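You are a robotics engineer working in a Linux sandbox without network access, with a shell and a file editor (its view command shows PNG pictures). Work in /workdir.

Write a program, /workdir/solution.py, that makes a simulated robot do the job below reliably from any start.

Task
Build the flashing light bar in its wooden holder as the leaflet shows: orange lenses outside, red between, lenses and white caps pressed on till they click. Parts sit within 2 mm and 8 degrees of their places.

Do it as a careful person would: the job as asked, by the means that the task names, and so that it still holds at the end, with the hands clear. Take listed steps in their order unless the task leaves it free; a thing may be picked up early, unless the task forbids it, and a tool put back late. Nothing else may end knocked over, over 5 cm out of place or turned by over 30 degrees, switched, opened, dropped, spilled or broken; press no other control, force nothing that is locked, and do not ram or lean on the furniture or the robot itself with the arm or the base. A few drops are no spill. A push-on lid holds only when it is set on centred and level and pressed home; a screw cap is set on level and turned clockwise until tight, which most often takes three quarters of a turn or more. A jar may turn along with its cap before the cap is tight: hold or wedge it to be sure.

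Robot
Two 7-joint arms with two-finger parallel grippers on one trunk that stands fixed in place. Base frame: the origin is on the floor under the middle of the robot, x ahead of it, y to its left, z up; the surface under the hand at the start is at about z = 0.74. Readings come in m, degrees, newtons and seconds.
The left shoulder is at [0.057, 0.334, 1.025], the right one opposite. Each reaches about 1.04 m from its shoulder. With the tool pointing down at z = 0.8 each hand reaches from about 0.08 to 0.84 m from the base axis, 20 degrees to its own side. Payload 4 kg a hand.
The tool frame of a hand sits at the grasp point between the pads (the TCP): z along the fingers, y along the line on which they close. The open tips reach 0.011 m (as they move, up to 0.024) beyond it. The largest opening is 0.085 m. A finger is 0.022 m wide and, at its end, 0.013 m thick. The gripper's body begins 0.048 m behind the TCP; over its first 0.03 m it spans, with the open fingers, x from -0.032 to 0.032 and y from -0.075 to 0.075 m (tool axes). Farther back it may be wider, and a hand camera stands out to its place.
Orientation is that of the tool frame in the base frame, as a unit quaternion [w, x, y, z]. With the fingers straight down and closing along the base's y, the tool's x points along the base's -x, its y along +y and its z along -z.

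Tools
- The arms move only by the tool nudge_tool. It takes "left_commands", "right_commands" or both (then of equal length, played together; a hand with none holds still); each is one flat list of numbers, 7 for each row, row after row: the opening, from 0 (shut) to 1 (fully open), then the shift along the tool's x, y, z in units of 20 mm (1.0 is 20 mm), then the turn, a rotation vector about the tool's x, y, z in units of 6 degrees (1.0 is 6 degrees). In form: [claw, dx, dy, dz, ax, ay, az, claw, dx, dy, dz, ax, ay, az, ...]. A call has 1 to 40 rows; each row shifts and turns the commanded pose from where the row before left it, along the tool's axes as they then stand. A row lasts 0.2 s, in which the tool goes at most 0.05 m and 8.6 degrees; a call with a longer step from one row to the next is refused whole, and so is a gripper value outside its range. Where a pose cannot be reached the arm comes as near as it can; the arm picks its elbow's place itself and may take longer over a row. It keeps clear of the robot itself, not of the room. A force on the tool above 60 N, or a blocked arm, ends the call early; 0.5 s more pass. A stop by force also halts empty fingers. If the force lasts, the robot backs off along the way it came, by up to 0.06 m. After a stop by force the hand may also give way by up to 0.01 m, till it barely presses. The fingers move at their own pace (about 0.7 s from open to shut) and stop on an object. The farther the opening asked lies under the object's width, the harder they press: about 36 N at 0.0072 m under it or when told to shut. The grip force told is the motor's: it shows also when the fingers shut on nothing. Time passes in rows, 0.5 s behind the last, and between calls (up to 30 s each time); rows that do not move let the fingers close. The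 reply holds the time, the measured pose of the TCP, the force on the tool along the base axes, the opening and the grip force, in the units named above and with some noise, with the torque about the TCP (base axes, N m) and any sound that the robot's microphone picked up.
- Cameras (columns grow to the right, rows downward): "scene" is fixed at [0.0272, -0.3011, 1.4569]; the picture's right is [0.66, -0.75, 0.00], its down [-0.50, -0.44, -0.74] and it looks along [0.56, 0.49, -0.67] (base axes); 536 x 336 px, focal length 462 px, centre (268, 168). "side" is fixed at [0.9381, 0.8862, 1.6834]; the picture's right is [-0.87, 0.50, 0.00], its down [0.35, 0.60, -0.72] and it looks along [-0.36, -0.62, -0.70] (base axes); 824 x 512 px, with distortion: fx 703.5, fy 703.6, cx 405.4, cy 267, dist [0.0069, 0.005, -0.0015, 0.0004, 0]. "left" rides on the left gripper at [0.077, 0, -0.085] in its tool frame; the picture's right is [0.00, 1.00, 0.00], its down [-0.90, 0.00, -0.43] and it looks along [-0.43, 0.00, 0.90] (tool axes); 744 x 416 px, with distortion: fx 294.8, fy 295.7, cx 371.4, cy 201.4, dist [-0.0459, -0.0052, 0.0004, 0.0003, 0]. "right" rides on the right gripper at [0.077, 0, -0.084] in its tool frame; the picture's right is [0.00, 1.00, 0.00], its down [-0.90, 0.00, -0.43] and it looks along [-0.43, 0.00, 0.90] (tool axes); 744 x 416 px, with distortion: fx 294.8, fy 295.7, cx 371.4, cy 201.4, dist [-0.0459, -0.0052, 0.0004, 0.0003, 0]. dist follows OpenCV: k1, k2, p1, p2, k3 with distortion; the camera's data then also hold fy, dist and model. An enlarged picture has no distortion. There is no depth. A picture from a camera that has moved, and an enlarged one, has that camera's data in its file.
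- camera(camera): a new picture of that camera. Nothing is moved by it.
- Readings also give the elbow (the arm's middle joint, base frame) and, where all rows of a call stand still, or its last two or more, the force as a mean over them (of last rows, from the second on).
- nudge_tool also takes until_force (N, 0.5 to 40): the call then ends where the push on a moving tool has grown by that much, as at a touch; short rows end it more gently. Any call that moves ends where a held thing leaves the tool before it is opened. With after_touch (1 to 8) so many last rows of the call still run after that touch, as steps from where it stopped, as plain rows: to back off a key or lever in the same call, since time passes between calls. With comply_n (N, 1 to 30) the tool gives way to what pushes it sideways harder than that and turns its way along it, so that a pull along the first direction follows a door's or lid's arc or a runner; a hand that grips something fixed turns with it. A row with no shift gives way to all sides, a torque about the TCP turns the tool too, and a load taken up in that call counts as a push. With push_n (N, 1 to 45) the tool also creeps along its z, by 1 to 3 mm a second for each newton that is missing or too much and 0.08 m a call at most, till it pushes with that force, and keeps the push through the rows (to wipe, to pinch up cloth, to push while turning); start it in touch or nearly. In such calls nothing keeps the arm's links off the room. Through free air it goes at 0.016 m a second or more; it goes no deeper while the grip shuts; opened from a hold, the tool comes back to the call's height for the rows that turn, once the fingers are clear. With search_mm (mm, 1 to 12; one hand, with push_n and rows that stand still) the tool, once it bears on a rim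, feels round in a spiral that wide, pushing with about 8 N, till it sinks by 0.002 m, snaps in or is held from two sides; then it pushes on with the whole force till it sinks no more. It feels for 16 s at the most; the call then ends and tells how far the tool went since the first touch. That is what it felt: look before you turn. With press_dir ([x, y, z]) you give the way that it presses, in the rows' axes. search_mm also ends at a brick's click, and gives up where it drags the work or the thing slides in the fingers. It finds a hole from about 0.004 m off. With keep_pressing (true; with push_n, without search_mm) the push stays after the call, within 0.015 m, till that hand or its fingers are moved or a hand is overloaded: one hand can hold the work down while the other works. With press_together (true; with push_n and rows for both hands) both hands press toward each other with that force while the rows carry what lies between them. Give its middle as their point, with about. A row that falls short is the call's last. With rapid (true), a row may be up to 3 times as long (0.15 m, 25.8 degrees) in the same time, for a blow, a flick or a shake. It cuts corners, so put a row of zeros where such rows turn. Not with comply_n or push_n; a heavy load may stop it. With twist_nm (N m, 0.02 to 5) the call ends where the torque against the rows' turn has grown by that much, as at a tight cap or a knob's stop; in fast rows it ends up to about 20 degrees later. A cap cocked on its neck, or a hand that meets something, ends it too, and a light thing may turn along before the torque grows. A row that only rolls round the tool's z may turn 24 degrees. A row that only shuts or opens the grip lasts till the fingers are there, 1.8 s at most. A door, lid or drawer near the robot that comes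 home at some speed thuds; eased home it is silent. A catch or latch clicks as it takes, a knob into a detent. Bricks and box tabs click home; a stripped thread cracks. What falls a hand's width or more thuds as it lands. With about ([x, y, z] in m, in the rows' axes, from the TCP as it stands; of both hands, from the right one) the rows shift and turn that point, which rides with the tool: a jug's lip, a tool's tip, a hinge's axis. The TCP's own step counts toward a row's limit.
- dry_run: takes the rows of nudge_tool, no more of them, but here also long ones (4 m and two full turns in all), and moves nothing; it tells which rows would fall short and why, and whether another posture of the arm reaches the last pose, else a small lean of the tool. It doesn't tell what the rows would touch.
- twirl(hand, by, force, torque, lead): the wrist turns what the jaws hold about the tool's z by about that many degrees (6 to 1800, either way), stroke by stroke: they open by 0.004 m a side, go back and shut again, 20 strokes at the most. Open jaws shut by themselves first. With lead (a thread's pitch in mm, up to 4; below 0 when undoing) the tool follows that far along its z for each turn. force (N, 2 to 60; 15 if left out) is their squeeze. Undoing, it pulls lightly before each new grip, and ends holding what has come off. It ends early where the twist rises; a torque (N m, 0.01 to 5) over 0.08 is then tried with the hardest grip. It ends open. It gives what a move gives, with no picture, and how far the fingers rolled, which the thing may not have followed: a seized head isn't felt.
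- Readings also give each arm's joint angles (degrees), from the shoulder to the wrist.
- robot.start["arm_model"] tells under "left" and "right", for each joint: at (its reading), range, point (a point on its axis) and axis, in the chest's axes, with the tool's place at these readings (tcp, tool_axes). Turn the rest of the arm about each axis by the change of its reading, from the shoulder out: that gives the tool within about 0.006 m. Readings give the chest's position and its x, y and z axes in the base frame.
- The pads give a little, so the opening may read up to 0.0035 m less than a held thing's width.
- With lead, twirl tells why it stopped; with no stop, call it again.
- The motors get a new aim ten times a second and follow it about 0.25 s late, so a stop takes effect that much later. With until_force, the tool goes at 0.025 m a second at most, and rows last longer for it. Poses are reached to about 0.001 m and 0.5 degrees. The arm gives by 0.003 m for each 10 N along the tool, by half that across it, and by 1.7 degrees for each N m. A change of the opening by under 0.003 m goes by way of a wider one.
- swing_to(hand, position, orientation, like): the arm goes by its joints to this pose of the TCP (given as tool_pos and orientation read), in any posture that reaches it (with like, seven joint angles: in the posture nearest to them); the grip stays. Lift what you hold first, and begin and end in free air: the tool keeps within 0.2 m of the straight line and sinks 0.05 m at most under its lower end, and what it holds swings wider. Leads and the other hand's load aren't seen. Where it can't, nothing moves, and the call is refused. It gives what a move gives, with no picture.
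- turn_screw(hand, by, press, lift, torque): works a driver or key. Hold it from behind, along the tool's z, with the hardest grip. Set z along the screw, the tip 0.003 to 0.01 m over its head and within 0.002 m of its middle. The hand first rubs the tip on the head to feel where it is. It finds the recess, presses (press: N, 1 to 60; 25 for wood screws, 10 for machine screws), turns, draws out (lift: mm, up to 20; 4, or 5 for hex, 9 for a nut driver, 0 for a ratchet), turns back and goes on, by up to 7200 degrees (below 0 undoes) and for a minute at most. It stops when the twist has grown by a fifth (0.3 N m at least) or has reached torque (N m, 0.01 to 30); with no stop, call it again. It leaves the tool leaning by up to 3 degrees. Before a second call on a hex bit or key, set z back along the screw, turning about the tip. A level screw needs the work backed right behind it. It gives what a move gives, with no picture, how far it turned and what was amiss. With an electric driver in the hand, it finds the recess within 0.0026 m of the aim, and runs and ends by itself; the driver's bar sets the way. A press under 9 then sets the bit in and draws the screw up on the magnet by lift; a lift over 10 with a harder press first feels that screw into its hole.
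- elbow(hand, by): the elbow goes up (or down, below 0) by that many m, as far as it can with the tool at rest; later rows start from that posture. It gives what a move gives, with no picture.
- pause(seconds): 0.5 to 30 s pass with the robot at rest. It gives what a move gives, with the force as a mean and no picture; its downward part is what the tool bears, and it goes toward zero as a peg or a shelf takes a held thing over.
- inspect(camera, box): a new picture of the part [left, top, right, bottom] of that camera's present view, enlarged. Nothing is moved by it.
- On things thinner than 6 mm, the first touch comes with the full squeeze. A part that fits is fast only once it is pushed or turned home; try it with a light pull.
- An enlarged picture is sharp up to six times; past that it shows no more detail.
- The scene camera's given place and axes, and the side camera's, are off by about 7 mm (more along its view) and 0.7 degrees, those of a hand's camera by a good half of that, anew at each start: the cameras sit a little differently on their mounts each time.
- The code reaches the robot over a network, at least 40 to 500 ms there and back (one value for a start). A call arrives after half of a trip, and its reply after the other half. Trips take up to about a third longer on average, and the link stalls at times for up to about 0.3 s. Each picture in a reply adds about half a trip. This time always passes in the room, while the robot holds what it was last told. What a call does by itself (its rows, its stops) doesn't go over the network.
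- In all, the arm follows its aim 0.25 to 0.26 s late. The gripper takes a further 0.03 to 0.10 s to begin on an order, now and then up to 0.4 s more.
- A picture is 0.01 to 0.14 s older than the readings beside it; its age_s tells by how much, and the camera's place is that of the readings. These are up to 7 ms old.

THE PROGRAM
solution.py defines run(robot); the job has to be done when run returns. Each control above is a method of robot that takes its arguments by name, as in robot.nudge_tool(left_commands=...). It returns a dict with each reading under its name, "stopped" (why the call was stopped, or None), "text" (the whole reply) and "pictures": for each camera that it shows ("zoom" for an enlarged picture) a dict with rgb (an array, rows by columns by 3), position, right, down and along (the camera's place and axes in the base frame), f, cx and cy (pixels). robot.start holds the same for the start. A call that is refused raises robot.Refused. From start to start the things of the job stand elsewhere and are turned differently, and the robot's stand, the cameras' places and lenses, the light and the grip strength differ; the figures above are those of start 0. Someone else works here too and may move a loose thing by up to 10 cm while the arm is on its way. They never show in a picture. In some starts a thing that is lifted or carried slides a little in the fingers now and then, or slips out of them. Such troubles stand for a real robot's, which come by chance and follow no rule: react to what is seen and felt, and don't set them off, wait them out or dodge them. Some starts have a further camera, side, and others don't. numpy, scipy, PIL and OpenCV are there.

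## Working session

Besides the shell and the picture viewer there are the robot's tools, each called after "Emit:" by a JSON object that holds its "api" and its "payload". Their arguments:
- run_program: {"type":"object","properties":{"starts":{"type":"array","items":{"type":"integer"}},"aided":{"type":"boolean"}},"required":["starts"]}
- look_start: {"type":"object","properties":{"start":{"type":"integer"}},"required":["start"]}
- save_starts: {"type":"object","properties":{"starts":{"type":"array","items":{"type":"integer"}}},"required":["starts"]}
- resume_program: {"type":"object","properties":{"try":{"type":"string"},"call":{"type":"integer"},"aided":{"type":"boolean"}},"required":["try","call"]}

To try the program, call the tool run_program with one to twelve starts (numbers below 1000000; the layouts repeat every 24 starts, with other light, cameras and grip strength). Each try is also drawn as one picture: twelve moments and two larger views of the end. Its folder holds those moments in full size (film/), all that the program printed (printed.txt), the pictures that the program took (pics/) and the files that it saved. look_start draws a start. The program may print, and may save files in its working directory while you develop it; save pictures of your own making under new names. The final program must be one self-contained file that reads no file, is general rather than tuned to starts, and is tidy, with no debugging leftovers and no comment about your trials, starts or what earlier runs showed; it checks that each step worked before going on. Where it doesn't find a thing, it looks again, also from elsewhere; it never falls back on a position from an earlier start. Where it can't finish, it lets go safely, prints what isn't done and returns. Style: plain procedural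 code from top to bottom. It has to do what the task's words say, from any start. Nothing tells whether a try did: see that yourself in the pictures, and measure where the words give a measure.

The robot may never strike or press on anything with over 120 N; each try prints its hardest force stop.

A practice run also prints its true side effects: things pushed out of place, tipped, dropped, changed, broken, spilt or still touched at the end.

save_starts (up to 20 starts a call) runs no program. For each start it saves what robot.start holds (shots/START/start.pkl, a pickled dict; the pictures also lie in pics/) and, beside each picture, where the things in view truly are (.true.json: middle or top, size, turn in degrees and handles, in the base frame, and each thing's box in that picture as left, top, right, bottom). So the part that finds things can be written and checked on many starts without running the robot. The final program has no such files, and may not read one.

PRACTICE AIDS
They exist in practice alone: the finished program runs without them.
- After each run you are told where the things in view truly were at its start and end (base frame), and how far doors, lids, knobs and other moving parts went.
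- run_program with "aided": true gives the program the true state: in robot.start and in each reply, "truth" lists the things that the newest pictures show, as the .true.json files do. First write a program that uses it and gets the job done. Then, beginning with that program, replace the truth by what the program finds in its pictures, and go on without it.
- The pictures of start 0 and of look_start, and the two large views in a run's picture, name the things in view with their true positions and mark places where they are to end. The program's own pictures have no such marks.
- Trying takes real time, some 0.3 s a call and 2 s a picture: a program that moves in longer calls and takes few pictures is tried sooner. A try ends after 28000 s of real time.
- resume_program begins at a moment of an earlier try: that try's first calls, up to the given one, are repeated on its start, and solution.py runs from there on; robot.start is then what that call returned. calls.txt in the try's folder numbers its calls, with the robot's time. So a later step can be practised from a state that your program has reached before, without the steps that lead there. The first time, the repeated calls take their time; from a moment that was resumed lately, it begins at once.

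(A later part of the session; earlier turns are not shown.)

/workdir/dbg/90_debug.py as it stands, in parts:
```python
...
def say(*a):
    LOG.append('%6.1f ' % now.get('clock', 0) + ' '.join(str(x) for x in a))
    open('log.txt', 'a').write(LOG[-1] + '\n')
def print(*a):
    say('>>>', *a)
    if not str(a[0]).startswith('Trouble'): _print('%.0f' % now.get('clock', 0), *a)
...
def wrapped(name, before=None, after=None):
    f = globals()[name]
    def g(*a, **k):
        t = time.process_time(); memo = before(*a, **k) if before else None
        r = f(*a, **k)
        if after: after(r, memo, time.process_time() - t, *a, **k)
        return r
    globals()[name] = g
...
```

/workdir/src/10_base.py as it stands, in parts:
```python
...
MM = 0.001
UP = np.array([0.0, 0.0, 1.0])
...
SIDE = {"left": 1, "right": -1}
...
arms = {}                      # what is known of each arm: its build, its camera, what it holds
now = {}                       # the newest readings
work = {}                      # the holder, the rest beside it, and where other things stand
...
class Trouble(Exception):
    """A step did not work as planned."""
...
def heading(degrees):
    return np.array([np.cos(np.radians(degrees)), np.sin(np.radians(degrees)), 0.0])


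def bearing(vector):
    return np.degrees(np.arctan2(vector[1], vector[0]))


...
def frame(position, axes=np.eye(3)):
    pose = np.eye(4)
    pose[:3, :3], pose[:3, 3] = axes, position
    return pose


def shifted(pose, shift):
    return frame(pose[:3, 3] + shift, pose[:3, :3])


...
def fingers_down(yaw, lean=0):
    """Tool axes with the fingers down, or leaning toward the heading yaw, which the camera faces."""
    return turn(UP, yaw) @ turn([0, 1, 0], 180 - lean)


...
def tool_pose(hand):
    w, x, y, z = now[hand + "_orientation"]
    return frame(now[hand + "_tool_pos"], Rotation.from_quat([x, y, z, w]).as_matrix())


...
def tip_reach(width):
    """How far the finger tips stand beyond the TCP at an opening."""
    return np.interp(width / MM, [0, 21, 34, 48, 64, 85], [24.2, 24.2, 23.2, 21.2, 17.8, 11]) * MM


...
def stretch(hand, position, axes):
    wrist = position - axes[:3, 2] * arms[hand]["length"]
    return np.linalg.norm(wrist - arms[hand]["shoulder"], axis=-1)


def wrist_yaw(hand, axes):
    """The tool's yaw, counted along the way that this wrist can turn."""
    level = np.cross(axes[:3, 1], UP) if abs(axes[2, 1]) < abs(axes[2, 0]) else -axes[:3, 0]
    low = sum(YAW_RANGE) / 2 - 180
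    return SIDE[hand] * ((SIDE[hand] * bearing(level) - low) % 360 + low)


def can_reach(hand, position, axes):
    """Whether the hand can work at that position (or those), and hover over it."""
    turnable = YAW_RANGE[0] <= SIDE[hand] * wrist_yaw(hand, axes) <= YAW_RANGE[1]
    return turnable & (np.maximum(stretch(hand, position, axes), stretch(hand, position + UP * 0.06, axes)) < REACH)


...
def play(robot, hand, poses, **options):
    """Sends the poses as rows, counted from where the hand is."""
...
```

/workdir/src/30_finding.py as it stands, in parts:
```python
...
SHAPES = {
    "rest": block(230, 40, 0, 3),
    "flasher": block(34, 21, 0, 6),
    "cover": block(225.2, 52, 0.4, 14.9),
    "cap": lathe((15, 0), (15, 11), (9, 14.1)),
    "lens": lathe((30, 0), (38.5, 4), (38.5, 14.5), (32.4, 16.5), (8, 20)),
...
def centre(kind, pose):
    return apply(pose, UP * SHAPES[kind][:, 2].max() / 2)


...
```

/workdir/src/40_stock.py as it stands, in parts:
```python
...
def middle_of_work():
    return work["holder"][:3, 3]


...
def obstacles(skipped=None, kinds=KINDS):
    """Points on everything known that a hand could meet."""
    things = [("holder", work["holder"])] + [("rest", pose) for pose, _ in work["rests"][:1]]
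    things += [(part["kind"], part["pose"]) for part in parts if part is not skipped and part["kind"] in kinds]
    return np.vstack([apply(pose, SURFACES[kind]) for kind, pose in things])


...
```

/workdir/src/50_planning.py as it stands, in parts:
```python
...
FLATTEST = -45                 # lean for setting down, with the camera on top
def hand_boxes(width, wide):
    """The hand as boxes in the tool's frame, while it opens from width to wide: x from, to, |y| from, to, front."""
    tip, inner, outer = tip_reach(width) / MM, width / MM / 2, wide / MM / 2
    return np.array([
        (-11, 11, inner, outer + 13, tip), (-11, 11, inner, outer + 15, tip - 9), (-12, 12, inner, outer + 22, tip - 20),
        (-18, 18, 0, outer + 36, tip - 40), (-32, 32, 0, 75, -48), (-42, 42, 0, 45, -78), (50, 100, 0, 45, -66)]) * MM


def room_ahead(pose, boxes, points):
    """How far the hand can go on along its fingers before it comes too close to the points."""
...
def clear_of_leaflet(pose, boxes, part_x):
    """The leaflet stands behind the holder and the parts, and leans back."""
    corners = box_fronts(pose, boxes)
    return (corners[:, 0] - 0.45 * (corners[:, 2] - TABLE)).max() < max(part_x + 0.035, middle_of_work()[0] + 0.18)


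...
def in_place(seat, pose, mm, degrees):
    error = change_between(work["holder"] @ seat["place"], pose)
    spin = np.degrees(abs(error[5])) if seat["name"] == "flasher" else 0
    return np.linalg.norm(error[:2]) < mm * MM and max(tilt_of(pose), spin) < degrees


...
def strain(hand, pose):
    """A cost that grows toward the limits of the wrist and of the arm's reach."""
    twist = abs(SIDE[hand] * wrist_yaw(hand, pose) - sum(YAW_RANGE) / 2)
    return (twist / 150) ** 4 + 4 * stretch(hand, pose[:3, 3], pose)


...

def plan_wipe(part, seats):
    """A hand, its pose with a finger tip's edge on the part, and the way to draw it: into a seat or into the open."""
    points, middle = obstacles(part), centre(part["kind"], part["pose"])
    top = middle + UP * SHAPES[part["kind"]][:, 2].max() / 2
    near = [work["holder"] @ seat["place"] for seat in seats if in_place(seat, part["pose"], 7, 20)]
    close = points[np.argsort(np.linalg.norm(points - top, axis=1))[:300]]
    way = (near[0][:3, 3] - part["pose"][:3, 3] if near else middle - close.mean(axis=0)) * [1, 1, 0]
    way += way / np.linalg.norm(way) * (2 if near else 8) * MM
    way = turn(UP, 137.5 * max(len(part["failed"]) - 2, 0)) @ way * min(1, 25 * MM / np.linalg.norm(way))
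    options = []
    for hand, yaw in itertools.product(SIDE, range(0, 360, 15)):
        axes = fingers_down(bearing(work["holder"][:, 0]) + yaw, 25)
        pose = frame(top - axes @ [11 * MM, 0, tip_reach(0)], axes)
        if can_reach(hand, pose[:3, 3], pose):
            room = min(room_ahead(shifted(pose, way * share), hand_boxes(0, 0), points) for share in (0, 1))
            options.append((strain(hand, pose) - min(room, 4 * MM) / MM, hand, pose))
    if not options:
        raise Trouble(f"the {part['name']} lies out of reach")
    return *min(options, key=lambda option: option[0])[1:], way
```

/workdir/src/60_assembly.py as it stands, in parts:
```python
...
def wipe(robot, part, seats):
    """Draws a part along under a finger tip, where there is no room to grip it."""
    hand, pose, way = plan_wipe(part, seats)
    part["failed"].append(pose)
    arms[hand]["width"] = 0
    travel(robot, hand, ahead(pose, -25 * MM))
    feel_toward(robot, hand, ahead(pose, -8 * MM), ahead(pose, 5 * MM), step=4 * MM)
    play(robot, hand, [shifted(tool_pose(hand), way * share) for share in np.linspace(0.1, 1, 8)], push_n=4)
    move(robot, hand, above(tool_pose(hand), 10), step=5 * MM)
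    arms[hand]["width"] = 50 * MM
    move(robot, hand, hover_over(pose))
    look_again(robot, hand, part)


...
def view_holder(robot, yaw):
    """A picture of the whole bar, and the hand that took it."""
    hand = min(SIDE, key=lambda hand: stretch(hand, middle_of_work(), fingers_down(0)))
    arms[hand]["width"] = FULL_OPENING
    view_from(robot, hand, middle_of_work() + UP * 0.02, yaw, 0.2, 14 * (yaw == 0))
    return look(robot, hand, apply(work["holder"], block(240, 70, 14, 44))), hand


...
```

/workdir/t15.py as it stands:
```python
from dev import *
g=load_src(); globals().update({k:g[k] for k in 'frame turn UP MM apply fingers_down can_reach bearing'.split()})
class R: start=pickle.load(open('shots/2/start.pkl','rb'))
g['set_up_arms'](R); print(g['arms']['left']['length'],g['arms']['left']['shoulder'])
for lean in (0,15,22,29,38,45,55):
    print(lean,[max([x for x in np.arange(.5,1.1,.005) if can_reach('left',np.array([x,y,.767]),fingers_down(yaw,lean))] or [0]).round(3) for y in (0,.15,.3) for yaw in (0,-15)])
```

```bash
cd /workdir && ls runs/033_start17 runs/033_start17/film; cat runs/033_start17/printed.txt | head -60; wc -l runs/033_start17/calls.txt; ls runs/033_start17/pics | tail -40; cat dbg/90_debug.py; cat dev.py sv.py
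```

```text
runs/033_start17:
calls.txt
film
film.png
pics
printed.txt
solution.py

runs/033_start17/film:
00_0s.png
01_42s.png
02_72s.png
03_136s.png
04_197s.png
05_250s.png
06_301s.png
07_378s.png
08_476s.png
09_595s.png
10_704s.png
11_827s.png
Trouble: the flasher is not where it was seen
Trouble: the fingers met something on the way to the flasher
Trouble: the fingers met something on the way to the flasher
Trouble: the flasher is not where it was seen
Trouble: the flasher sits askew in the fingers
Trouble: the cover lies out of reach
Trouble: the cover lies out of reach
Trouble: the cover lies out of reach
Trouble: the cover lies out of reach
Trouble: the cover lies out of reach
Trouble: the cover lies out of reach
Trouble: the cover lies out of reach
Trouble: the cover lies out of reach
Trouble: the cover lies out of reach
Trouble: the cover lies out of reach
Trouble: the cover lies out of reach
Trouble: the cover lies out of reach
Trouble: the cover lies out of reach
Trouble: the cover lies out of reach
Trouble: the cover lies out of reach
Trouble: the cover lies out of reach
Trouble: the cover lies out of reach
Trouble: the cover lies out of reach
Trouble: the cover lies out of reach
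Trouble: the cover lies out of reach
Trouble: the cover lies out of reach
Trouble: the cover lies out of reach
Trouble: the cover lies out of reach
Not done: cover, cap, cap, orange lens, red lens, red lens, orange lens
289 runs/033_start17/calls.txt
286_zoom.json
286_zoom.png
288_zoom.json
288_zoom.png
290_zoom.json
290_zoom.png
292_zoom.json
292_zoom.png
295_zoom.json
295_zoom.png
297_zoom.json
297_zoom.png
299_zoom.json
299_zoom.png
301_zoom.json
301_zoom.png
303_zoom.json
303_zoom.png
305_zoom.json
305_zoom.png
307_zoom.json
307_zoom.png
309_zoom.json
309_zoom.png
312_zoom.json
312_zoom.png
314_zoom.json
314_zoom.png
316_zoom.json
316_zoom.png
318_zoom.json
318_zoom.png
320_zoom.json
320_zoom.png
322_zoom.json
322_zoom.png
324_zoom.json
324_zoom.png
326_zoom.json
326_zoom.png


# ---- development logging
import pickle, time, traceback
LOG, VIEWS = [], []
_print = print
def say(*a):
    LOG.append('%6.1f ' % now.get('clock', 0) + ' '.join(str(x) for x in a))
    open('log.txt', 'a').write(LOG[-1] + '\n')
def print(*a):
    say('>>>', *a)
    if not str(a[0]).startswith('Trouble'): _print('%.0f' % now.get('clock', 0), *a)
def mm(v): return '[' + ' '.join('%.1f' % (x / MM) for x in v) + ']'
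def six(c): return mm(c[:3]) + '(' + ' '.join('%.1f' % x for x in np.degrees(c[3:])) + ')'
def rel(p): return mm(p[:3, 3] - (middle_of_work() if work.get('holder') is not None else 0))
def wrapped(name, before=None, after=None):
    f = globals()[name]
    def g(*a, **k):
        t = time.process_time(); memo = before(*a, **k) if before else None
        r = f(*a, **k)
        if after: after(r, memo, time.process_time() - t, *a, **k)
        return r
    globals()[name] = g
def _look(v, m, t, robot, hand, *a, **k):
    import inspect as I
    tag = I.stack()[2].function
    w = {k: x for k, x in v.items() if isinstance(k, str)}; w['rgb'] = cv2.imencode('.png', v['rgb'])[1]
    load = arms[hand]['load']
    VIEWS.append(dict(v=w, tag=tag, clock=now['clock'], truth=now.get('truth'), holder=work.get('holder'), hand=hand, grip=load and load['grip'].copy(), kind=load and load['part']['kind']))
    say('look #%d' % (len(VIEWS) - 1), tag)
wrapped('look', None, _look)
def _play(r, m, t, robot, hand, poses, **k):
    r = now
    if k or r['stopped'] or r.get('heard') or np.linalg.norm(r[hand + '_ft_force']) > 4 or len(poses) == 1 and now.get('clicked') or distance(tool_pose(hand), poses[-1]) > 7 * MM or (len(poses) == 1 and arms[hand]['width'] < opening(hand) - MM / 2):
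        say('  play', hand, k, 'miss', mm(tool_pose(hand)[:3, 3] - poses[-1][:3, 3]), 'F', r[hand + '_ft_force'], 'w %.1f/%.0fN' % (opening(hand) / MM, r[hand + '_grip_force']), 'heard', r.get('heard'), (r['stopped'] or '')[:150 if 'until_force' not in k or 'changed by' not in (r['stopped'] or '') else 18],
            [l for l in r['text'].split('\n') if 'search' in l or 'felt' in l])
wrapped('play', None, _play)
wrapped('calibrate', None, lambda r, m, t, *a: say('calibrate', six(r[0]), mm(r[1][:3, 3]), '%.2f' % bearing(r[1][:, 0]), 'score %.2f' % r[2], 't %.1f' % t))
wrapped('find', None, lambda r, m, t, v, kind, *a, **k: say('  find', kind, ['%s y%.0f t%.0f q%.2f' % (rel(p), bearing(p[:, 0]), tilt_of(p), q) for p, q in r], 't %.1f' % t))
def _plan(p, m, t, part, seats):
    say('  plan', part['name'], rel(part['pose']), 't %.1f' % t, p and '%s cost %.1f yaw %.0f lean %.0f w %.1f/%.1f z %.1f seat %s' % (p['hand'], p['cost'], wrist_yaw(p['hand'], p['pose']), 180 - tilt_of(p['pose']), p['width'] / MM, p['wide'] / MM, (p['pose'][2, 3] - TABLE) / MM, p['seat'] and p['seat']['place'][0, 3]))
wrapped('plan_grip', None, _plan)
wrapped('carry_height', None, lambda r, m, t, hand, p: say('  carry %.0f to' % ((r - TABLE) / MM), rel(p), 'yaw %.0f lean %.0f' % (wrist_yaw(hand, p), 180 - tilt_of(p))))
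wrapped('plan_wipe', None, lambda r, m, t, part, s: say('WIPE', part['name'], rel(part['pose']), r[0], 'yaw %.0f' % wrist_yaw(r[0], r[1]), mm(r[2])))
wrapped('take', lambda robot, p: say('TAKE', p['part']['name'], p['hand']), lambda r, m, t, robot, p: say('  took w %.1f' % (opening(p['hand']) / MM), 'grip', mm(arms[p['hand']]['load']['grip'][:3, 3])))
wrapped('check_grip', None, lambda r, m, t, robot, hand: say('  in hand', mm(change_between(tool_pose(hand), work['fit'])[:3]), 'tilt %.1f' % tilt_of(work['fit']), 'q %.2f' % work.get('q', -1)))
wrapped('fit_outline', None, lambda r, *a, **k: work.update(q=r[1], fit=r[0]))
wrapped('fit_print', None, lambda r, *a, **k: work.update(q=r[1], fit=r[0]))
wrapped('in_place', None, lambda r, m, t, seat, pose, *a: say('  SEEN', seat['name'], six(change_between(work['holder'] @ seat['place'], pose)), r))
wrapped('check_plate', lambda *a: say('PLATE CHECK'), lambda r, *a: say('  plate', r))
wrapped('hand_over', lambda *a: say('HAND OVER'))
wrapped('press_down', lambda *a: say('PRESS DOWN'), lambda r, *a: say('pressed', r))
def _verdict():
    T = now.get('truth') or []
    plate = [t for t in T if 'plate' in t['name']]
    if not plate: return 'no truth'
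    P = frame(np.array(plate[0]['centre']) - UP * .023, turn(UP, plate[0]['yaw'])); bad = []
    for step, h in zip(STEPS, (17, 22, 37, 34)):
        for name, x, _ in step:
            goal = apply(P, np.array([x, 0, h]) * MM)
            if not any(all(w in t['name'] for w in name.split()) and np.linalg.norm(t['centre'] - goal) < 2.1 * MM and t['tilt'] < 4 and (name != 'flasher' or abs(wrap(t['yaw'] - plate[0]['yaw'])) < 8) for t in T): bad.append((name, x))
    return bad or 'GOOD'
TRACK = {}
def _note(r, m, t, reply):
    for t in reply.get('truth') or []:
        if any(w in t['name'] for w in ('flasher', 'cover', 'cap', 'lens', 'plate')) and t['tilt'] > 40:
            key = (t['name'], tuple(np.round(t['centre'], 2)))
            if key not in TRACK: TRACK[key] = say('  TRUE tilted', t['name'], t['centre'], t['yaw'], t['tilt'])
wrapped('note', None, _note)
wrapped('fit_in', lambda robot, hand, seat, goal: (work.update(goal=goal), say('FIT', seat['name'], seat['place'][0, 3])), lambda *a: say('  fitted'))
def _held(hand):
    if arms[hand]['load'] and 'goal' in work:
        say('    part-goal', six(change_between(work['goal'], tool_pose(hand) @ arms[hand]['load']['grip'])))
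wrapped('feel_toward', None, lambda r, m, t, robot, hand, *goal, **k: _held(hand))
wrapped('push', None, lambda r, m, t, robot, hand, *a, **k: _held(hand))
_run = run
def run(robot):
    try:
        _run(robot)
        view_from(robot, 'right' if middle_of_work()[1] < 0 else 'left', middle_of_work(), 0, 0.25, 20)
        look(robot, 'right' if middle_of_work()[1] < 0 else 'left', apply(work['holder'], block(260, 80, 0, 46)))
        print('verdict', _verdict())
    except Exception:
        print(traceback.format_exc())
    pickle.dump(VIEWS, open('log.pkl', 'wb'))
    pickle.dump({k: v for k, v in work.items()}, open('work.pkl', 'wb'))
import pickle, sys, glob, os, time
import numpy as np, cv2
np.set_printoptions(precision=3, suppress=True, linewidth=170)
def load_src(*names):
    g={}
    for f in sorted(glob.glob('/workdir/src/*.py')):
        if not names or any(n in f for n in names): exec(compile(open(f).read(),f,'exec'),g)
    return g
def load_log(d):
    L=pickle.load(open(d+'/log.pkl','rb'))
    for l in L:
        if 'v' in l and l['v']['rgb'].ndim<3: l['v']['rgb']=cv2.imdecode(l['v']['rgb'],1)
    return L
def sheet(imgs,cols,out,scale=1):
    imgs=[cv2.resize(i,None,fx=scale,fy=scale,interpolation=cv2.INTER_AREA if scale<1 else cv2.INTER_CUBIC) for i in imgs]
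    h=max(i.shape[0] for i in imgs); w=max(i.shape[1] for i in imgs)
    rows=(len(imgs)+cols-1)//cols
    S=np.zeros((rows*h,cols*w,3),np.uint8)
    for k,i in enumerate(imgs):
        if i.ndim==2: i=np.dstack([i]*3)
        S[k//cols*h:k//cols*h+i.shape[0],k%cols*w:k%cols*w+i.shape[1]]=i
    cv2.imwrite(out,S[...,::-1])
from dev import *
# sv.py run cols scale idx...
L=load_log(sys.argv[1]); ims=[]
for i in sys.argv[4:]:
    for k in ([int(i)] if i.lstrip('-').isdigit() else [k for k,l in enumerate(L) if l['tag']==i]):
        im=L[k]['v']['rgb'].copy(); cv2.putText(im,'%d %s %.0f'%(k,L[k]['tag'],L[k]['clock']),(5,25),0,.8,(255,255,0),2); ims.append(im)
sheet(ims,int(sys.argv[2]),'tmp/a.png',float(sys.argv[3]))
```

```bash
cd /workdir && cut -c1-170 runs/033_start17/calls.txt | sed -n '150,330p' | awk 'NR%1==0' | cut -c1-120 | head -190
```

```text
150 479.3 s nudge_tool
151 480.4 s nudge_tool
152 481.9 s nudge_tool
153 488.2 s nudge_tool
154 488.6 s inspect
155 492.4 s nudge_tool
156 494.7 s nudge_tool
157 496.5 s nudge_tool
158 497.9 s nudge_tool
159 499.6 s nudge_tool
160 506.2 s nudge_tool
161 506.6 s inspect
162 509.3 s pause
163 515.6 s nudge_tool
164 518.2 s nudge_tool
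165 519.9 s nudge_tool
166 521.1 s nudge_tool
167 522.5 s nudge_tool
168 526.5 s nudge_tool
169 528.5 s swing_to
170 532.9 s nudge_tool
171 533.3 s inspect
172 541.6 s nudge_tool
173 542.1 s inspect
174 545.5 s nudge_tool
175 547.9 s nudge_tool
176 549.8 s nudge_tool
177 551.2 s nudge_tool
178 552.7 s nudge_tool
179 555.9 s nudge_tool
180 556.3 s inspect
181 558.6 s nudge_tool
182 561.6 s nudge_tool
183 564.0 s nudge_tool
184 566.6 s nudge_tool
185 567.9 s nudge_tool
186 569.2 s nudge_tool
187 571.4 s nudge_tool
188 576.9 s nudge_tool
189 577.4 s inspect
190 585.7 s nudge_tool
191 588.8 s nudge_tool
192 591.3 s nudge_tool
193 592.9 s nudge_tool
194 595.2 s nudge_tool
195 595.7 s inspect
196 600.6 s nudge_tool
197 601.1 s inspect
198 603.9 s nudge_tool
199 604.4 s inspect
200 610.2 s nudge_tool
201 610.6 s inspect
202 613.6 s nudge_tool
203 614.0 s inspect
204 619.8 s nudge_tool
205 620.3 s inspect
206 623.2 s nudge_tool
207 623.6 s inspect
208 629.4 s nudge_tool
209 629.8 s inspect
210 632.8 s nudge_tool
211 633.2 s inspect
212 639.0 s nudge_tool
213 639.5 s inspect
214 642.5 s nudge_tool
215 643.0 s inspect
216 648.3 s nudge_tool
217 648.8 s inspect
218 651.6 s nudge_tool
219 652.0 s inspect
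220 657.5 s nudge_tool
221 658.0 s inspect
222 660.9 s nudge_tool
223 661.3 s inspect
224 666.2 s nudge_tool
225 666.7 s inspect
226 669.6 s nudge_tool
227 670.1 s inspect
228 675.9 s nudge_tool
229 676.4 s inspect
230 679.3 s nudge_tool
231 679.7 s inspect
232 685.8 s nudge_tool
233 686.3 s inspect
234 689.1 s nudge_tool
235 689.6 s inspect
236 695.3 s nudge_tool
237 695.7 s inspect
238 698.6 s nudge_tool
239 699.1 s inspect
240 704.3 s nudge_tool
241 704.7 s inspect
242 707.7 s nudge_tool
243 708.1 s inspect
244 714.0 s nudge_tool
245 714.4 s inspect
246 717.4 s nudge_tool
247 717.9 s inspect
248 724.1 s nudge_tool
249 724.5 s inspect
250 727.4 s nudge_tool
251 727.9 s inspect
252 733.7 s nudge_tool
253 734.1 s inspect
254 737.1 s nudge_tool
255 737.6 s inspect
256 743.4 s nudge_tool
257 743.9 s inspect
258 746.9 s nudge_tool
259 747.3 s inspect
260 752.9 s nudge_tool
261 753.3 s inspect
262 756.3 s nudge_tool
263 756.7 s inspect
264 762.8 s nudge_tool
265 763.2 s inspect
266 766.2 s nudge_tool
267 766.6 s inspect
268 772.6 s nudge_tool
269 773.1 s inspect
270 776.1 s nudge_tool
271 776.6 s inspect
272 783.2 s nudge_tool
273 783.6 s inspect
274 786.6 s nudge_tool
275 787.1 s inspect
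276 793.6 s nudge_tool
277 794.0 s inspect
278 797.0 s nudge_tool
279 797.4 s inspect
280 803.7 s nudge_tool
281 804.1 s inspect
282 807.1 s nudge_tool
283 807.6 s inspect
284 813.7 s nudge_tool
285 814.1 s inspect
286 817.1 s nudge_tool
287 817.6 s inspect
288 825.3 s nudge_tool
289 826.4 s swing_to
```

View /workdir/runs/033_start17/film.png

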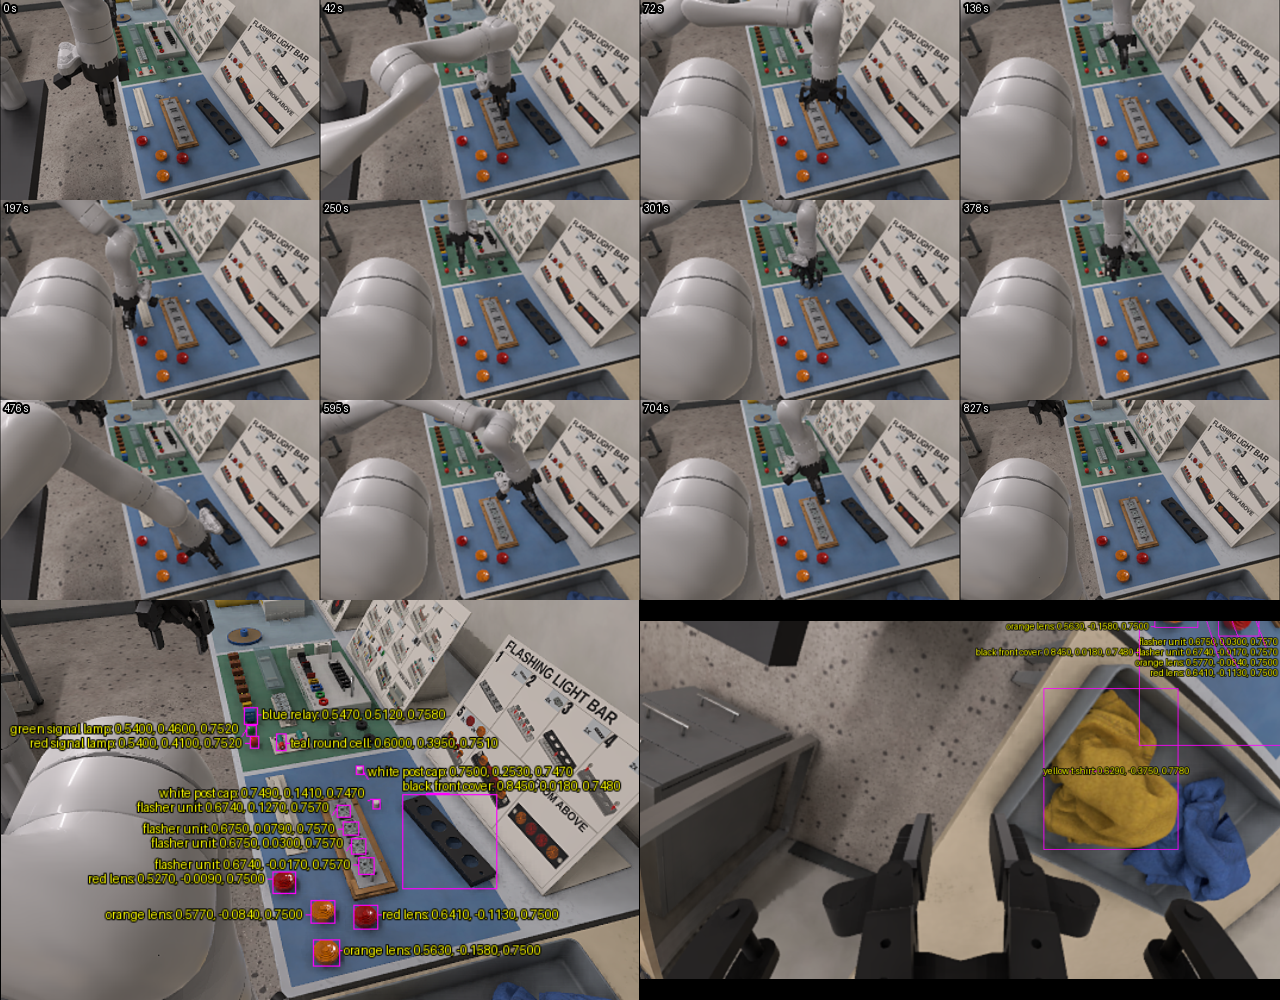

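Emit:
{"api": "save_starts", "payload": {"starts": [12,13,14,15,16,17]}}

```text
shots/12: start.pkl, pics/000_scene.true.json, pics/000_right.true.json, pics/000_left.true.json, pics/000_side.true.json
shots/13: start.pkl, pics/000_scene.true.json, pics/000_right.true.json, pics/000_left.true.json, pics/000_side.true.json
shots/14: start.pkl, pics/000_scene.true.json, pics/000_right.true.json, pics/000_left.true.json, pics/000_side.true.json
shots/15: start.pkl, pics/000_scene.true.json, pics/000_right.true.json, pics/000_left.true.json, pics/000_side.true.json
shots/16: start.pkl, pics/000_scene.true.json, pics/000_right.true.json, pics/000_left.true.json, pics/000_side.true.json
shots/17: start.pkl, pics/000_scene.true.json, pics/000_right.true.json, pics/000_left.true.json, pics/000_side.true.json
```

```bash
cd /workdir && cat > t16.py <<'E'
from dev import *
import json
for s in range(18):
    T={}
    for f in glob.glob(f'shots/{s}/pics/*.true.json'):
        d=json.load(open(f)); d=d if isinstance(d,list) else d.get('things',d)
        for t in d:
            c=t.get('centre') or t.get('middle') or t.get('top')
            T[(t['name'],tuple(np.round(c,3)))]=t
    S=pickle.load(open(f'shots/{s}/start.pkl','rb'))
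    out=[]
    for (n,c),t in T.items():
        if 'cover' in n or 'holder' in n or 'leaflet' in n.lower() or 'card' in n: out.append('%s %.3f %.3f y%.0f'%(n.split()[-1],c[0],c[1],t['yaw']))
    mx={k:max([c[0] for (n,c) in T if k in n and ('lens' in n or 'flasher' in n or 'post' in n)] or [0]) for k in('flasher','lens','cap')}
    print(s,S['chest position'],sorted(out),{k:round(float(v),3) for k,v in mx.items()})
E
python t16.py; python t15.py
```

```text
0 [-0.0, -0.0, 1.0249] ['cover 0.674 0.064 y83'] {'flasher': 0.689, 'lens': 0.638, 'cap': 0.552}
1 [0.0, 0.0, 1.0247] ['cover 0.826 -0.095 y-82'] {'flasher': 0.851, 'lens': 0.705, 'cap': 0.757}
2 [0.0001, -0.0, 1.0247] ['cover 0.749 0.082 y82'] {'flasher': 0.765, 'lens': 0.696, 'cap': 0.63}
3 [-0.0, -0.0, 1.0248] ['cover 0.712 0.013 y-93'] {'flasher': 0.739, 'lens': 0.696, 'cap': 0.687}
4 [0.0, 0.0, 1.0249] ['cover 0.740 0.023 y-85'] {'flasher': 0.74, 'lens': 0.61, 'cap': 0.759}
5 [-0.0001, -0.0, 1.0248] ['cover 0.669 0.039 y-94'] {'flasher': 0.689, 'lens': 0.589, 'cap': 0.707}
6 [0.0, 0.0001, 1.0248] ['cover 0.743 -0.105 y-88'] {'flasher': 0.757, 'lens': 0.671, 'cap': 0.711}
7 [-0.0001, -0.0002, 1.0246] ['cover 0.772 0.075 y81'] {'flasher': 0.631, 'lens': 0.659, 'cap': 0.774}
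8 [-0.0, -0.0001, 1.0246] ['cover 0.750 -0.091 y-110'] {'flasher': 0.73, 'lens': 0.628, 'cap': 0.75}
9 [0.0001, -0.0001, 1.0248] ['cover 0.821 0.054 y-105'] {'flasher': 0.726, 'lens': 0.717, 'cap': 0.656}
10 [-0.0, 0.0, 1.025] ['cover 0.649 -0.074 y93'] {'flasher': 0.645, 'lens': 0.568, 'cap': 0.597}
11 [0.0001, 0.0001, 1.0247] ['cover 0.669 0.120 y-93'] {'flasher': 0.741, 'lens': 0.619, 'cap': 0.727}
12 [-0.0001, 0.0, 1.0249] ['cover 0.792 -0.053 y86'] {'flasher': 0.768, 'lens': 0.631, 'cap': 0.747}
13 [0.0001, 0.0001, 1.0246] ['cover 0.715 -0.060 y-86'] {'flasher': 0.7, 'lens': 0.547, 'cap': 0.752}
14 [-0.0002, -0.0001, 1.0246] ['cover 0.809 0.031 y-91'] {'flasher': 0.775, 'lens': 0.726, 'cap': 0.747}
15 [0.0001, -0.0001, 1.0248] ['cover 0.754 -0.214 y-68'] {'flasher': 0.731, 'lens': 0.606, 'cap': 0.736}
16 [-0.0, 0.0001, 1.0249] ['cover 0.718 -0.125 y91'] {'flasher': 0.732, 'lens': 0.582, 'cap': 0.725}
17 [0.0001, 0.0001, 1.0248] ['cover 0.821 0.018 y100'] {'flasher': 0.813, 'lens': 0.641, 'cap': 0.75}
0.30950014539576554 [0.063 0.335 1.025]
0 [np.float64(0.69), np.float64(0.69), np.float64(0.745), np.float64(0.745), np.float64(0.77), np.float64(0.77)]
15 [np.float64(0.77), np.float64(0.78), np.float64(0.83), np.float64(0.83), np.float64(0.85), np.float64(0.85)]
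22 [np.float64(0.805), np.float64(0.82), np.float64(0.865), np.float64(0.87), np.float64(0.89), np.float64(0.885)]
29 [np.float64(0.845), np.float64(0.855), np.float64(0.9), np.float64(0.905), np.float64(0.925), np.float64(0.92)]
38 [np.float64(0.885), np.float64(0.905), np.float64(0.945), np.float64(0.95), np.float64(0.97), np.float64(0.965)]
45 [np.float64(0.915), np.float64(0.935), np.float64(0.975), np.float64(0.98), np.float64(0.995), np.float64(0.99)]
55 [np.float64(0.945), np.float64(0.97), np.float64(1.005), np.float64(1.01), np.float64(1.03), np.float64(1.02)]
```

```bash
cd /workdir && cat ed.py && python - <<'E'
from ed import *
import re
p='src/50_planning.py'; s=open(p).read()
i=s.index('def plan_wipe(')
s=s[:i]+'''def way_to_wipe(part, seats, points):
    """Where to draw a part: into the seat that it has nearly reached, closer to an arm, or into the open."""
    middle = centre(part["kind"], part["pose"])
    near = [work["holder"] @ seat["place"] for seat in seats if in_place(seat, part["pose"], 7, 20)]
    hand = nearer_hand(middle)
    if near:
        way = near[0][:3, 3] - part["pose"][:3, 3]
    elif not can_reach(hand, middle, fingers_down(0, 15)):
        way = arms[hand]["shoulder"] - middle
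    else:
        way = middle - points[np.argsort(np.linalg.norm(points - middle, axis=1))[:300]].mean(axis=0)
    length = min(np.linalg.norm(way[:2]) + (2 if near else 8) * MM, 25 * MM)
    return heading(bearing(way) + 137.5 * max(len(part["failed"]) - 2, 0)) * length


def plan_wipe(part, seats):
    """A hand, its pose with a finger tip's edge on the part, and the way to draw it."""
    points, boxes, options = obstacles(part), hand_boxes(0, 0), []
    top = centre(part["kind"], part["pose"]) + UP * SHAPES[part["kind"]][:, 2].max() / 2
    way = way_to_wipe(part, seats, points)
    for hand, yaw, lean in itertools.product(SIDE, range(0, 360, 15), (25, -35, FLATTEST)):
        axes = fingers_down(bearing(work["holder"][:, 0]) + yaw, lean)
        pose = frame(top - axes @ [np.sign(lean) * 11 * MM, 0, tip_reach(0)], axes)
        if can_reach(hand, pose[:3, 3], pose) and clear_of_leaflet(pose, boxes, top[0]):
            room = min(room_ahead(shifted(pose, way * share), boxes, points) for share in (0, 1))
            options.append((strain(hand, pose) - min(room, 4 * MM) / MM + abs(lean) / 5, hand, pose))
    if not options:
        raise Trouble(f"the {part['name']} lies out of reach")
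    return *min(options, key=lambda option: option[0])[1:], way
'''
open(p,'w').write(s)
p='src/10_base.py'; s=open(p).read()
s=s.replace('''def wrist_yaw(hand, axes):''','''def nearer_hand(point):
    return min(SIDE, key=lambda hand: stretch(hand, point, fingers_down(0)))


def wrist_yaw(hand, axes):''')
open(p,'w').write(s)
p='src/60_assembly.py'; s=open(p).read()
s=s.replace('''    hand = min(SIDE, key=lambda hand: stretch(hand, middle_of_work(), fingers_down(0)))
''','''    hand = nearer_hand(middle_of_work())
''')
s=s.replace('''    play(robot, hand, [shifted(tool_pose(hand), way * share) for share in np.linspace(0.1, 1, 8)], push_n=4)
''','''    play(robot, hand, [shifted(tool_pose(hand), way * share) for share in np.linspace(0.1, 1, 8)],
         push_n=4, press_dir=(-UP @ pose[:3, :3]).tolist())
''')
s=s.replace('"""Draws a part along under a finger tip, where there is no room to grip it."""','"""Draws a part along under a finger tip, where it cannot be gripped."""')
open(p,'w').write(s)
E
cat > dbg/x7.py <<'E'

# far cover test: push the cover outward first, then only do the cover step
_build = build
def build(robot, steps):
    cover = [p for p in parts if p['kind'] == 'cover'][0]
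    global way_to_wipe
    keep = way_to_wipe
    for _ in range(3):
        d = middle_of_work()[0] + 0.168 - cover['pose'][0, 3]
        if d < 0.005: break
        way_to_wipe = lambda *a: np.array([min(d, .04), 0, 0])
        try: wipe(robot, cover, [])
        except Trouble as t: say('T', t)
        say('pushed', [(t['centre'], t['yaw']) for t in now.get('truth') or [] if 'cover' in t['name']])
    way_to_wipe = keep
    return _build(robot, steps[1:2])
wrapped('wipe', None, lambda r, m, t, *a: say('wiped', [(t['centre'], t['yaw']) for t in now.get('truth') or [] if 'cover' in t['name']]))
E
./mk.sh dbg/x7.py
```

```text
import re,glob
def sub(a,b,n=1):
    hits=[f for f in glob.glob('/workdir/src/*.py')+['/workdir/dbg/90_debug.py'] if a in open(f).read()]
    tot=sum(open(f).read().count(a) for f in hits)
    assert tot>=1 and (n is None or tot==n),(a,tot)
    for f in hits: s=open(f).read(); open(f,'w').write(s.replace(a,b))
def func(name,text):
    """replace (or delete) a top-level function"""
    for f in glob.glob('/workdir/src/*.py'):
        s=open(f).read(); m=re.search(r'^def %s\(.*?(?=\n\n\n|\Z)'%name,s,re.S|re.M)
        if m:
            tail=s[m.end():]
            new=text.strip('\n')
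            if not new: tail=tail[3:]
            elif not tail: tail='\n'
            open(f,'w').write(s[:m.start()]+new+tail); return
    raise KeyError(name)
1659 solution.py
```

Emit:
{"api": "run_program", "payload": {"starts": [41,33,25], "aided": true}}

```text
start 41: the program ran to its end; ended at 235 s after 84 calls; force stops 0; side effects: none; picture: runs/035_start41/film.png
truly, at the start (base frame, m): flasher unit middle [0.644, 0.205, 0.743], turned 144.0 degrees; flasher unit middle [0.506, 0.063, 0.743], turned -18.0 degrees; flasher unit middle [0.686, 0.303, 0.743], turned 172.0 degrees; flasher unit middle [0.813, -0.137, 0.743], turned 99.0 degrees; black front cover middle [0.821, 0.018, 0.748], turned 100.0 degrees; white post cap middle [0.749, 0.141, 0.747], turned -116.0 degrees; white post cap middle [0.75, 0.253, 0.747], turned -80.0 degrees; orange lens middle [0.577, -0.084, 0.75], turned -100.0 degrees; red lens middle [0.527, -0.009, 0.75], turned -101.0 degrees; red lens middle [0.641, -0.113, 0.75], turned -95.0 degrees; orange lens middle [0.563, -0.158, 0.75], turned 137.0 degrees; red signal lamp middle [0.54, 0.41, 0.752], turned -89.0 degrees; teal round cell middle [0.6, 0.395, 0.751], turned -90.0 degrees; green signal lamp middle [0.54, 0.46, 0.752], turned -85.0 degrees; blue relay middle [0.547, 0.512, 0.758], turned -95.0 degrees; teal round cell middle [0.65, 0.395, 0.751], turned -90.0 degrees
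truly, at the end (base frame, m): flasher unit middle [0.644, 0.205, 0.743], turned 144.0 degrees; flasher unit middle [0.506, 0.063, 0.743], turned -18.0 degrees; flasher unit middle [0.686, 0.303, 0.743], turned 172.0 degrees; flasher unit middle [0.813, -0.137, 0.743], turned 99.0 degrees; black front cover middle [0.676, 0.054, 0.762], turned 90.0 degrees; white post cap middle [0.745, 0.144, 0.747], turned -116.0 degrees; white post cap middle [0.75, 0.253, 0.747], turned -80.0 degrees; orange lens middle [0.577, -0.084, 0.75], turned -100.0 degrees; red lens middle [0.527, -0.009, 0.75], turned -101.0 degrees; red lens middle [0.641, -0.113, 0.75], turned -95.0 degrees; orange lens middle [0.563, -0.158, 0.75], turned 137.0 degrees; grey back plate middle [0.675, 0.055, 0.763], turned -90.0 degrees; yellow t-shirt middle [0.629, -0.375, 0.778]; spacer sleeve middle [0.73, 0.358, 0.756], turned -90.0 degrees; teal round cell middle [0.65, 0.395, 0.751], turned -90.0 degrees; teal round cell middle [0.6, 0.395, 0.751], turned -90.0 degrees
231 The light bar is built.
235 verdict [('flasher', -72), ('flasher', -24), ('flasher', 24), ('flasher', 72), ('cap', -104), ('cap', 104), ('orange lens', -72), ('red lens', -24), ('red lens', 24), ('orange lens', 72)]

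start 33: the program ran to its end; ended at 222 s after 77 calls; force stops 0; side effects: none; picture: runs/035_start33/film.png
truly, at the start (base frame, m): flasher unit middle [0.726, 0.151, 0.743], turned -4.0 degrees; flasher unit middle [0.592, 0.04, 0.745], turned -36.0 degrees; flasher unit middle [0.644, 0.24, 0.743], turned 33.0 degrees; flasher unit middle [0.692, 0.219, 0.743], turned -92.0 degrees; black front cover middle [0.821, 0.054, 0.748], turned -105.0 degrees; white post cap middle [0.616, 0.147, 0.747], turned -114.0 degrees; white post cap middle [0.656, 0.175, 0.747], turned -61.0 degrees; orange lens middle [0.561, -0.139, 0.75], turned -88.0 degrees; red lens middle [0.584, -0.039, 0.75], turned -97.0 degrees; red lens middle [0.717, -0.159, 0.75], turned -78.0 degrees; orange lens middle [0.55, -0.221, 0.75], turned -95.0 degrees; red signal lamp middle [0.54, 0.36, 0.752], turned -89.0 degrees; green signal lamp middle [0.54, 0.41, 0.752], turned -85.0 degrees; teal round cell middle [0.6, 0.345, 0.751], turned -90.0 degrees; blue relay middle [0.547, 0.462, 0.758], turned -95.0 degrees; teal round cell middle [0.65, 0.345, 0.751], turned -90.0 degrees
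truly, at the end (base frame, m): flasher unit middle [0.726, 0.151, 0.743], turned -4.0 degrees; flasher unit middle [0.592, 0.04, 0.745], turned -36.0 degrees; flasher unit middle [0.644, 0.24, 0.743], turned 33.0 degrees; flasher unit middle [0.692, 0.219, 0.743], turned -92.0 degrees; black front cover middle [0.674, 0.005, 0.762], turned -90.0 degrees; white post cap middle [0.616, 0.147, 0.747], turned -114.0 degrees; white post cap middle [0.656, 0.175, 0.747], turned -61.0 degrees; orange lens middle [0.561, -0.139, 0.75], turned -88.0 degrees; red lens middle [0.584, -0.039, 0.75], turned -97.0 degrees; red lens middle [0.717, -0.159, 0.75], turned -78.0 degrees; orange lens middle [0.55, -0.221, 0.75], turned -95.0 degrees; grey back plate middle [0.675, 0.005, 0.763], turned -90.0 degrees; yellow t-shirt middle [0.629, -0.425, 0.778]; spacer sleeve middle [0.73, 0.308, 0.756], turned -90.0 degrees; teal round cell middle [0.65, 0.345, 0.751], turned -90.0 degrees; teal round cell middle [0.6, 0.345, 0.751], turned -90.0 degrees
218 The light bar is built.
222 verdict [('flasher', -72), ('flasher', -24), ('flasher', 24), ('flasher', 72), ('cap', -104), ('cap', 104), ('orange lens', -72), ('red lens', -24), ('red lens', 24), ('orange lens', 72)]

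start 25: the program ran to its end; ended at 192 s after 73 calls; force stops 0; side effects: none; picture: runs/035_start25/film.png
truly, at the start (base frame, m): flasher unit middle [0.539, 0.255, 0.743], turned 26.0 degrees; flasher unit middle [0.851, 0.136, 0.743], turned -32.0 degrees; flasher unit middle [0.523, 0.209, 0.743], turned 5.0 degrees; flasher unit middle [0.52, -0.007, 0.743], turned 136.0 degrees; black front cover middle [0.826, -0.095, 0.748], turned -82.0 degrees; white post cap middle [0.738, 0.08, 0.747], turned -61.0 degrees; white post cap middle [0.757, 0.12, 0.747], turned -129.0 degrees; orange lens middle [0.558, -0.186, 0.75], turned -96.0 degrees; red lens middle [0.573, -0.122, 0.75], turned 62.0 degrees; red lens middle [0.705, -0.209, 0.75], turned -86.0 degrees; orange lens middle [0.551, -0.266, 0.75], turned -79.0 degrees; red signal lamp middle [0.54, 0.31, 0.752], turned -89.0 degrees; teal round cell middle [0.6, 0.295, 0.751], turned -90.0 degrees; green signal lamp middle [0.54, 0.36, 0.752], turned -85.0 degrees; teal round cell middle [0.65, 0.295, 0.751], turned -90.0 degrees; blue relay middle [0.547, 0.412, 0.758], turned -95.0 degrees
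truly, at the end (base frame, m): flasher unit middle [0.539, 0.255, 0.743], turned 26.0 degrees; flasher unit middle [0.851, 0.136, 0.743], turned -32.0 degrees; flasher unit middle [0.523, 0.209, 0.743], turned 5.0 degrees; flasher unit middle [0.52, -0.007, 0.743], turned 136.0 degrees; black front cover middle [0.675, -0.046, 0.762], turned -90.0 degrees; white post cap middle [0.738, 0.08, 0.747], turned -61.0 degrees; white post cap middle [0.757, 0.12, 0.747], turned -129.0 degrees; orange lens middle [0.558, -0.186, 0.75], turned -96.0 degrees; red lens middle [0.573, -0.122, 0.75], turned 62.0 degrees; red lens middle [0.705, -0.209, 0.75], turned -86.0 degrees; orange lens middle [0.551, -0.266, 0.75], turned -79.0 degrees; grey back plate middle [0.674, -0.045, 0.763], turned -90.0 degrees; blue relay middle [0.547, 0.412, 0.758], turned -95.0 degrees; yellow fuse carrier middle [0.547, 0.46, 0.752], turned -86.0 degrees; green signal lamp middle [0.54, 0.36, 0.752], turned -85.0 degrees; brown probe block middle [0.547, 0.505, 0.752], turned -92.0 degrees
188 The light bar is built.
192 verdict [('flasher', -72), ('flasher', -24), ('flasher', 24), ('flasher', 72), ('cap', -104), ('cap', 104), ('orange lens', -72), ('red lens', -24), ('red lens', 24), ('orange lens', 72)]
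```

```bash
cd /workdir && for s in 41 33 25; do echo == $s; grep -n -E "WIPE|wiped|pushed|push_n|>>>|plan cover|TAKE|took|FIT|carry|T " runs/035_start$s/log.txt | cut -c1-230; done
```

```text
== 41
45:  91.3 WIPE cover [146.1 -37.0 -1.0] left yaw -0 [21.9 0.0 0.0]
47: 130.2   play left {'push_n': 4, 'press_dir': [0.4226182617406995, 0.0, 0.9063077870366499]} miss [-1.2 0.3 0.0] F [-0.6, 0.6, 3.9] w 0.1/26N heard None  []
50: 132.8 wiped [([0.843, 0.018, 0.748], 103.0)]
51: 132.8 pushed [([0.843, 0.018, 0.748], 103.0)]
53: 132.8   plan cover [167.6 -37.4 -0.5] t 0.0 None
55: 132.8 WIPE cover [167.6 -37.4 -0.5] left yaw 150 [-23.2 9.4 0.0]
57: 145.7   play left {'push_n': 4, 'press_dir': [-0.5735764363510462, 0.0, 0.8191520442889918]} miss [0.9 -1.5 -0.1] F [1.7, -1.6, 4.1] w 0.0/25N heard None  []
60: 148.1 wiped [([0.823, 0.025, 0.748], 102.0)]
62: 148.1   plan cover [148.4 -28.8 -0.3] t 0.0 None
64: 148.1 WIPE cover [148.4 -28.8 -0.3] left yaw -0 [-23.2 9.4 0.0]
66: 161.3   play left {'push_n': 4, 'press_dir': [0.4226182617406995, 0.0, 0.9063077870366499]} miss [-0.9 0.4 0.1] F [0.9, -0.3, 3.2] w 0.2/25N heard None  []
69: 163.6 wiped [([0.8, 0.034, 0.748], 102.0)]
71: 163.6   plan cover [124.6 -20.7 -0.3] t 0.1 left cost 19.6 yaw 192 lean 22 w 26.2/35.2 z 27.7 seat None
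74: 172.1   plan cover [125.2 -20.4 -0.0] t 0.1 left cost 18.6 yaw 192 lean 22 w 26.2/35.2 z 28.1 seat None
75: 172.1 TAKE cover left
79: 180.4   took w 17.3 grip [-4.4 0.0 27.8]
80: 180.4   plan cover [122.0 122.0 0.0] t 0.1 left cost 6.4 yaw 180 lean 8 w 26.2/35.2 z 33.1 seat 0.0
81: 180.4   carry 85 to [115.7 122.0 27.0] yaw 180 lean 22
84: 188.4   plan cover [123.7 121.5 0.0] t 0.0 left cost 7.0 yaw 180 lean 15 w 26.2/35.2 z 33.8 seat 0.0
87: 190.4   plan cover [122.4 121.9 0.0] t 0.1 left cost 5.4 yaw 180 lean 8 w 26.2/35.2 z 32.9 seat 0.0
88: 190.4 TAKE cover left
93: 199.8   took w 18.1 grip [-2.0 0.0 33.2]
94: 199.8 FIT cover 0.0
95: 199.8   carry 80 to [-2.8 -0.0 79.1] yaw 180 lean 8
105: 230.9 >>> The light bar is built.
107: 234.8 >>> verdict [('flasher', -72), ('flasher', -24), ('flasher', 24), ('flasher', 72), ('cap', -104), ('cap', 104), ('orange lens', -72), ('red lens', -24), ('red lens', 24), ('orange lens', 72)]
== 33
45:  95.1 WIPE cover [146.5 49.7 -0.1] left yaw 15 [21.5 0.0 0.0]
47: 134.1   play left {'push_n': 4, 'press_dir': [0.4226182617406995, 0.0, 0.9063077870366499]} miss [-2.4 -0.7 -0.3] F [-1.4, 0.4, 4.2] w 0.0/26N heard None  []
50: 137.1 wiped [([0.842, 0.054, 0.748], -101.0)]
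51: 137.1 pushed [([0.842, 0.054, 0.748], -101.0)]
53: 137.1   plan cover [168.7 48.8 0.6] t 0.0 None
55: 137.1 WIPE cover [168.7 48.8 0.6] left yaw 0 [-23.5 8.5 0.0]
57: 146.4   play left {'push_n': 4, 'press_dir': [0.4226182617406995, 0.0, 0.9063077870366499]} miss [-0.5 -0.4 -0.1] F [0.8, -0.8, 4.1] w 0.0/26N heard None  []
60: 149.0 wiped [([0.82, 0.062, 0.748], -100.0)]
62: 149.0   plan cover [145.1 57.4 0.3] t 0.0 left cost 19.5 yaw 170 lean 22 w 26.2/35.2 z 28.0 seat None
65: 157.2   plan cover [144.8 56.7 -0.1] t 0.1 left cost 18.5 yaw 170 lean 22 w 26.2/35.2 z 27.8 seat None
66: 157.2 TAKE cover left
70: 165.9   took w 17.6 grip [-4.5 -0.0 27.7]
71: 165.9   plan cover [114.0 122.0 0.0] t 0.0 left cost 7.1 yaw 180 lean 15 w 26.2/35.2 z 33.5 seat 0.0
72: 165.9   carry 85 to [107.8 122.0 27.0] yaw 180 lean 22
77: 173.8   plan cover [114.9 121.1 0.0] t 0.1 left cost 7.1 yaw 180 lean 15 w 26.2/35.2 z 33.5 seat 0.0
80: 175.9   plan cover [114.7 120.9 -0.1] t 0.0 left cost 6.1 yaw 180 lean 15 w 26.2/35.2 z 33.4 seat 0.0
81: 175.9 TAKE cover left
85: 185.1   took w 17.6 grip [-3.9 -0.0 33.4]
86: 185.1 FIT cover 0.0
87: 185.1   carry 80 to [-5.0 -0.0 79.3] yaw 180 lean 15
97: 217.6 >>> The light bar is built.
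99: 221.8 >>> verdict [('flasher', -72), ('flasher', -24), ('flasher', 24), ('flasher', 72), ('cap', -104), ('cap', 104), ('orange lens', -72), ('red lens', -24), ('red lens', 24), ('orange lens', 72)]
== 25
45:  74.3 WIPE cover [150.3 -49.6 -1.0] right yaw -15 [17.7 0.0 0.0]
47: 119.6   play right {'push_n': 4, 'press_dir': [0.4226182617406995, 0.0, 0.9063077870366499]} miss [-0.6 0.6 -0.1] F [-0.9, -0.5, 3.7] w 0.1/16N heard None  []
50: 122.2 wiped [([0.844, -0.095, 0.748], -82.0)]
51: 122.2 pushed [([0.844, -0.095, 0.748], -82.0)]
53: 122.2   plan cover [168.7 -50.2 -0.7] t 0.0 right cost 19.6 yaw -172 lean 22 w 26.2/35.2 z 27.0 seat None
56: 129.4   plan cover [169.4 -49.4 -0.4] t 0.0 right cost 18.6 yaw -172 lean 22 w 26.2/35.2 z 27.6 seat None
57: 129.4 TAKE cover right
61: 139.4   took w 17.9 grip [-4.5 -0.0 27.9]
62: 139.4   plan cover [90.0 -118.0 0.0] t 0.0 right cost 6.3 yaw -180 lean 8 w 26.2/35.2 z 32.9 seat 0.0
63: 139.4   carry 85 to [83.7 -118.0 27.2] yaw -180 lean 22
67: 147.0   plan cover [90.8 -118.2 0.0] t 0.1 right cost 6.3 yaw -181 lean 8 w 26.2/35.2 z 32.9 seat 0.0
70: 149.2   plan cover [88.1 -117.7 -0.8] t 0.1 right cost 5.3 yaw -181 lean 8 w 26.2/35.2 z 32.0 seat 0.0
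71: 149.2 TAKE cover right
75: 157.8   took w 17.4 grip [-1.4 -0.0 32.7]
76: 157.8 FIT cover 0.0
77: 157.8   carry 80 to [-3.2 0.0 78.6] yaw -180 lean 8
89: 188.4 >>> The light bar is built.
91: 192.3 >>> verdict [('flasher', -72), ('flasher', -24), ('flasher', 24), ('flasher', 72), ('cap', -104), ('cap', 104), ('orange lens', -72), ('red lens', -24), ('red lens', 24), ('orange lens', 72)]
```

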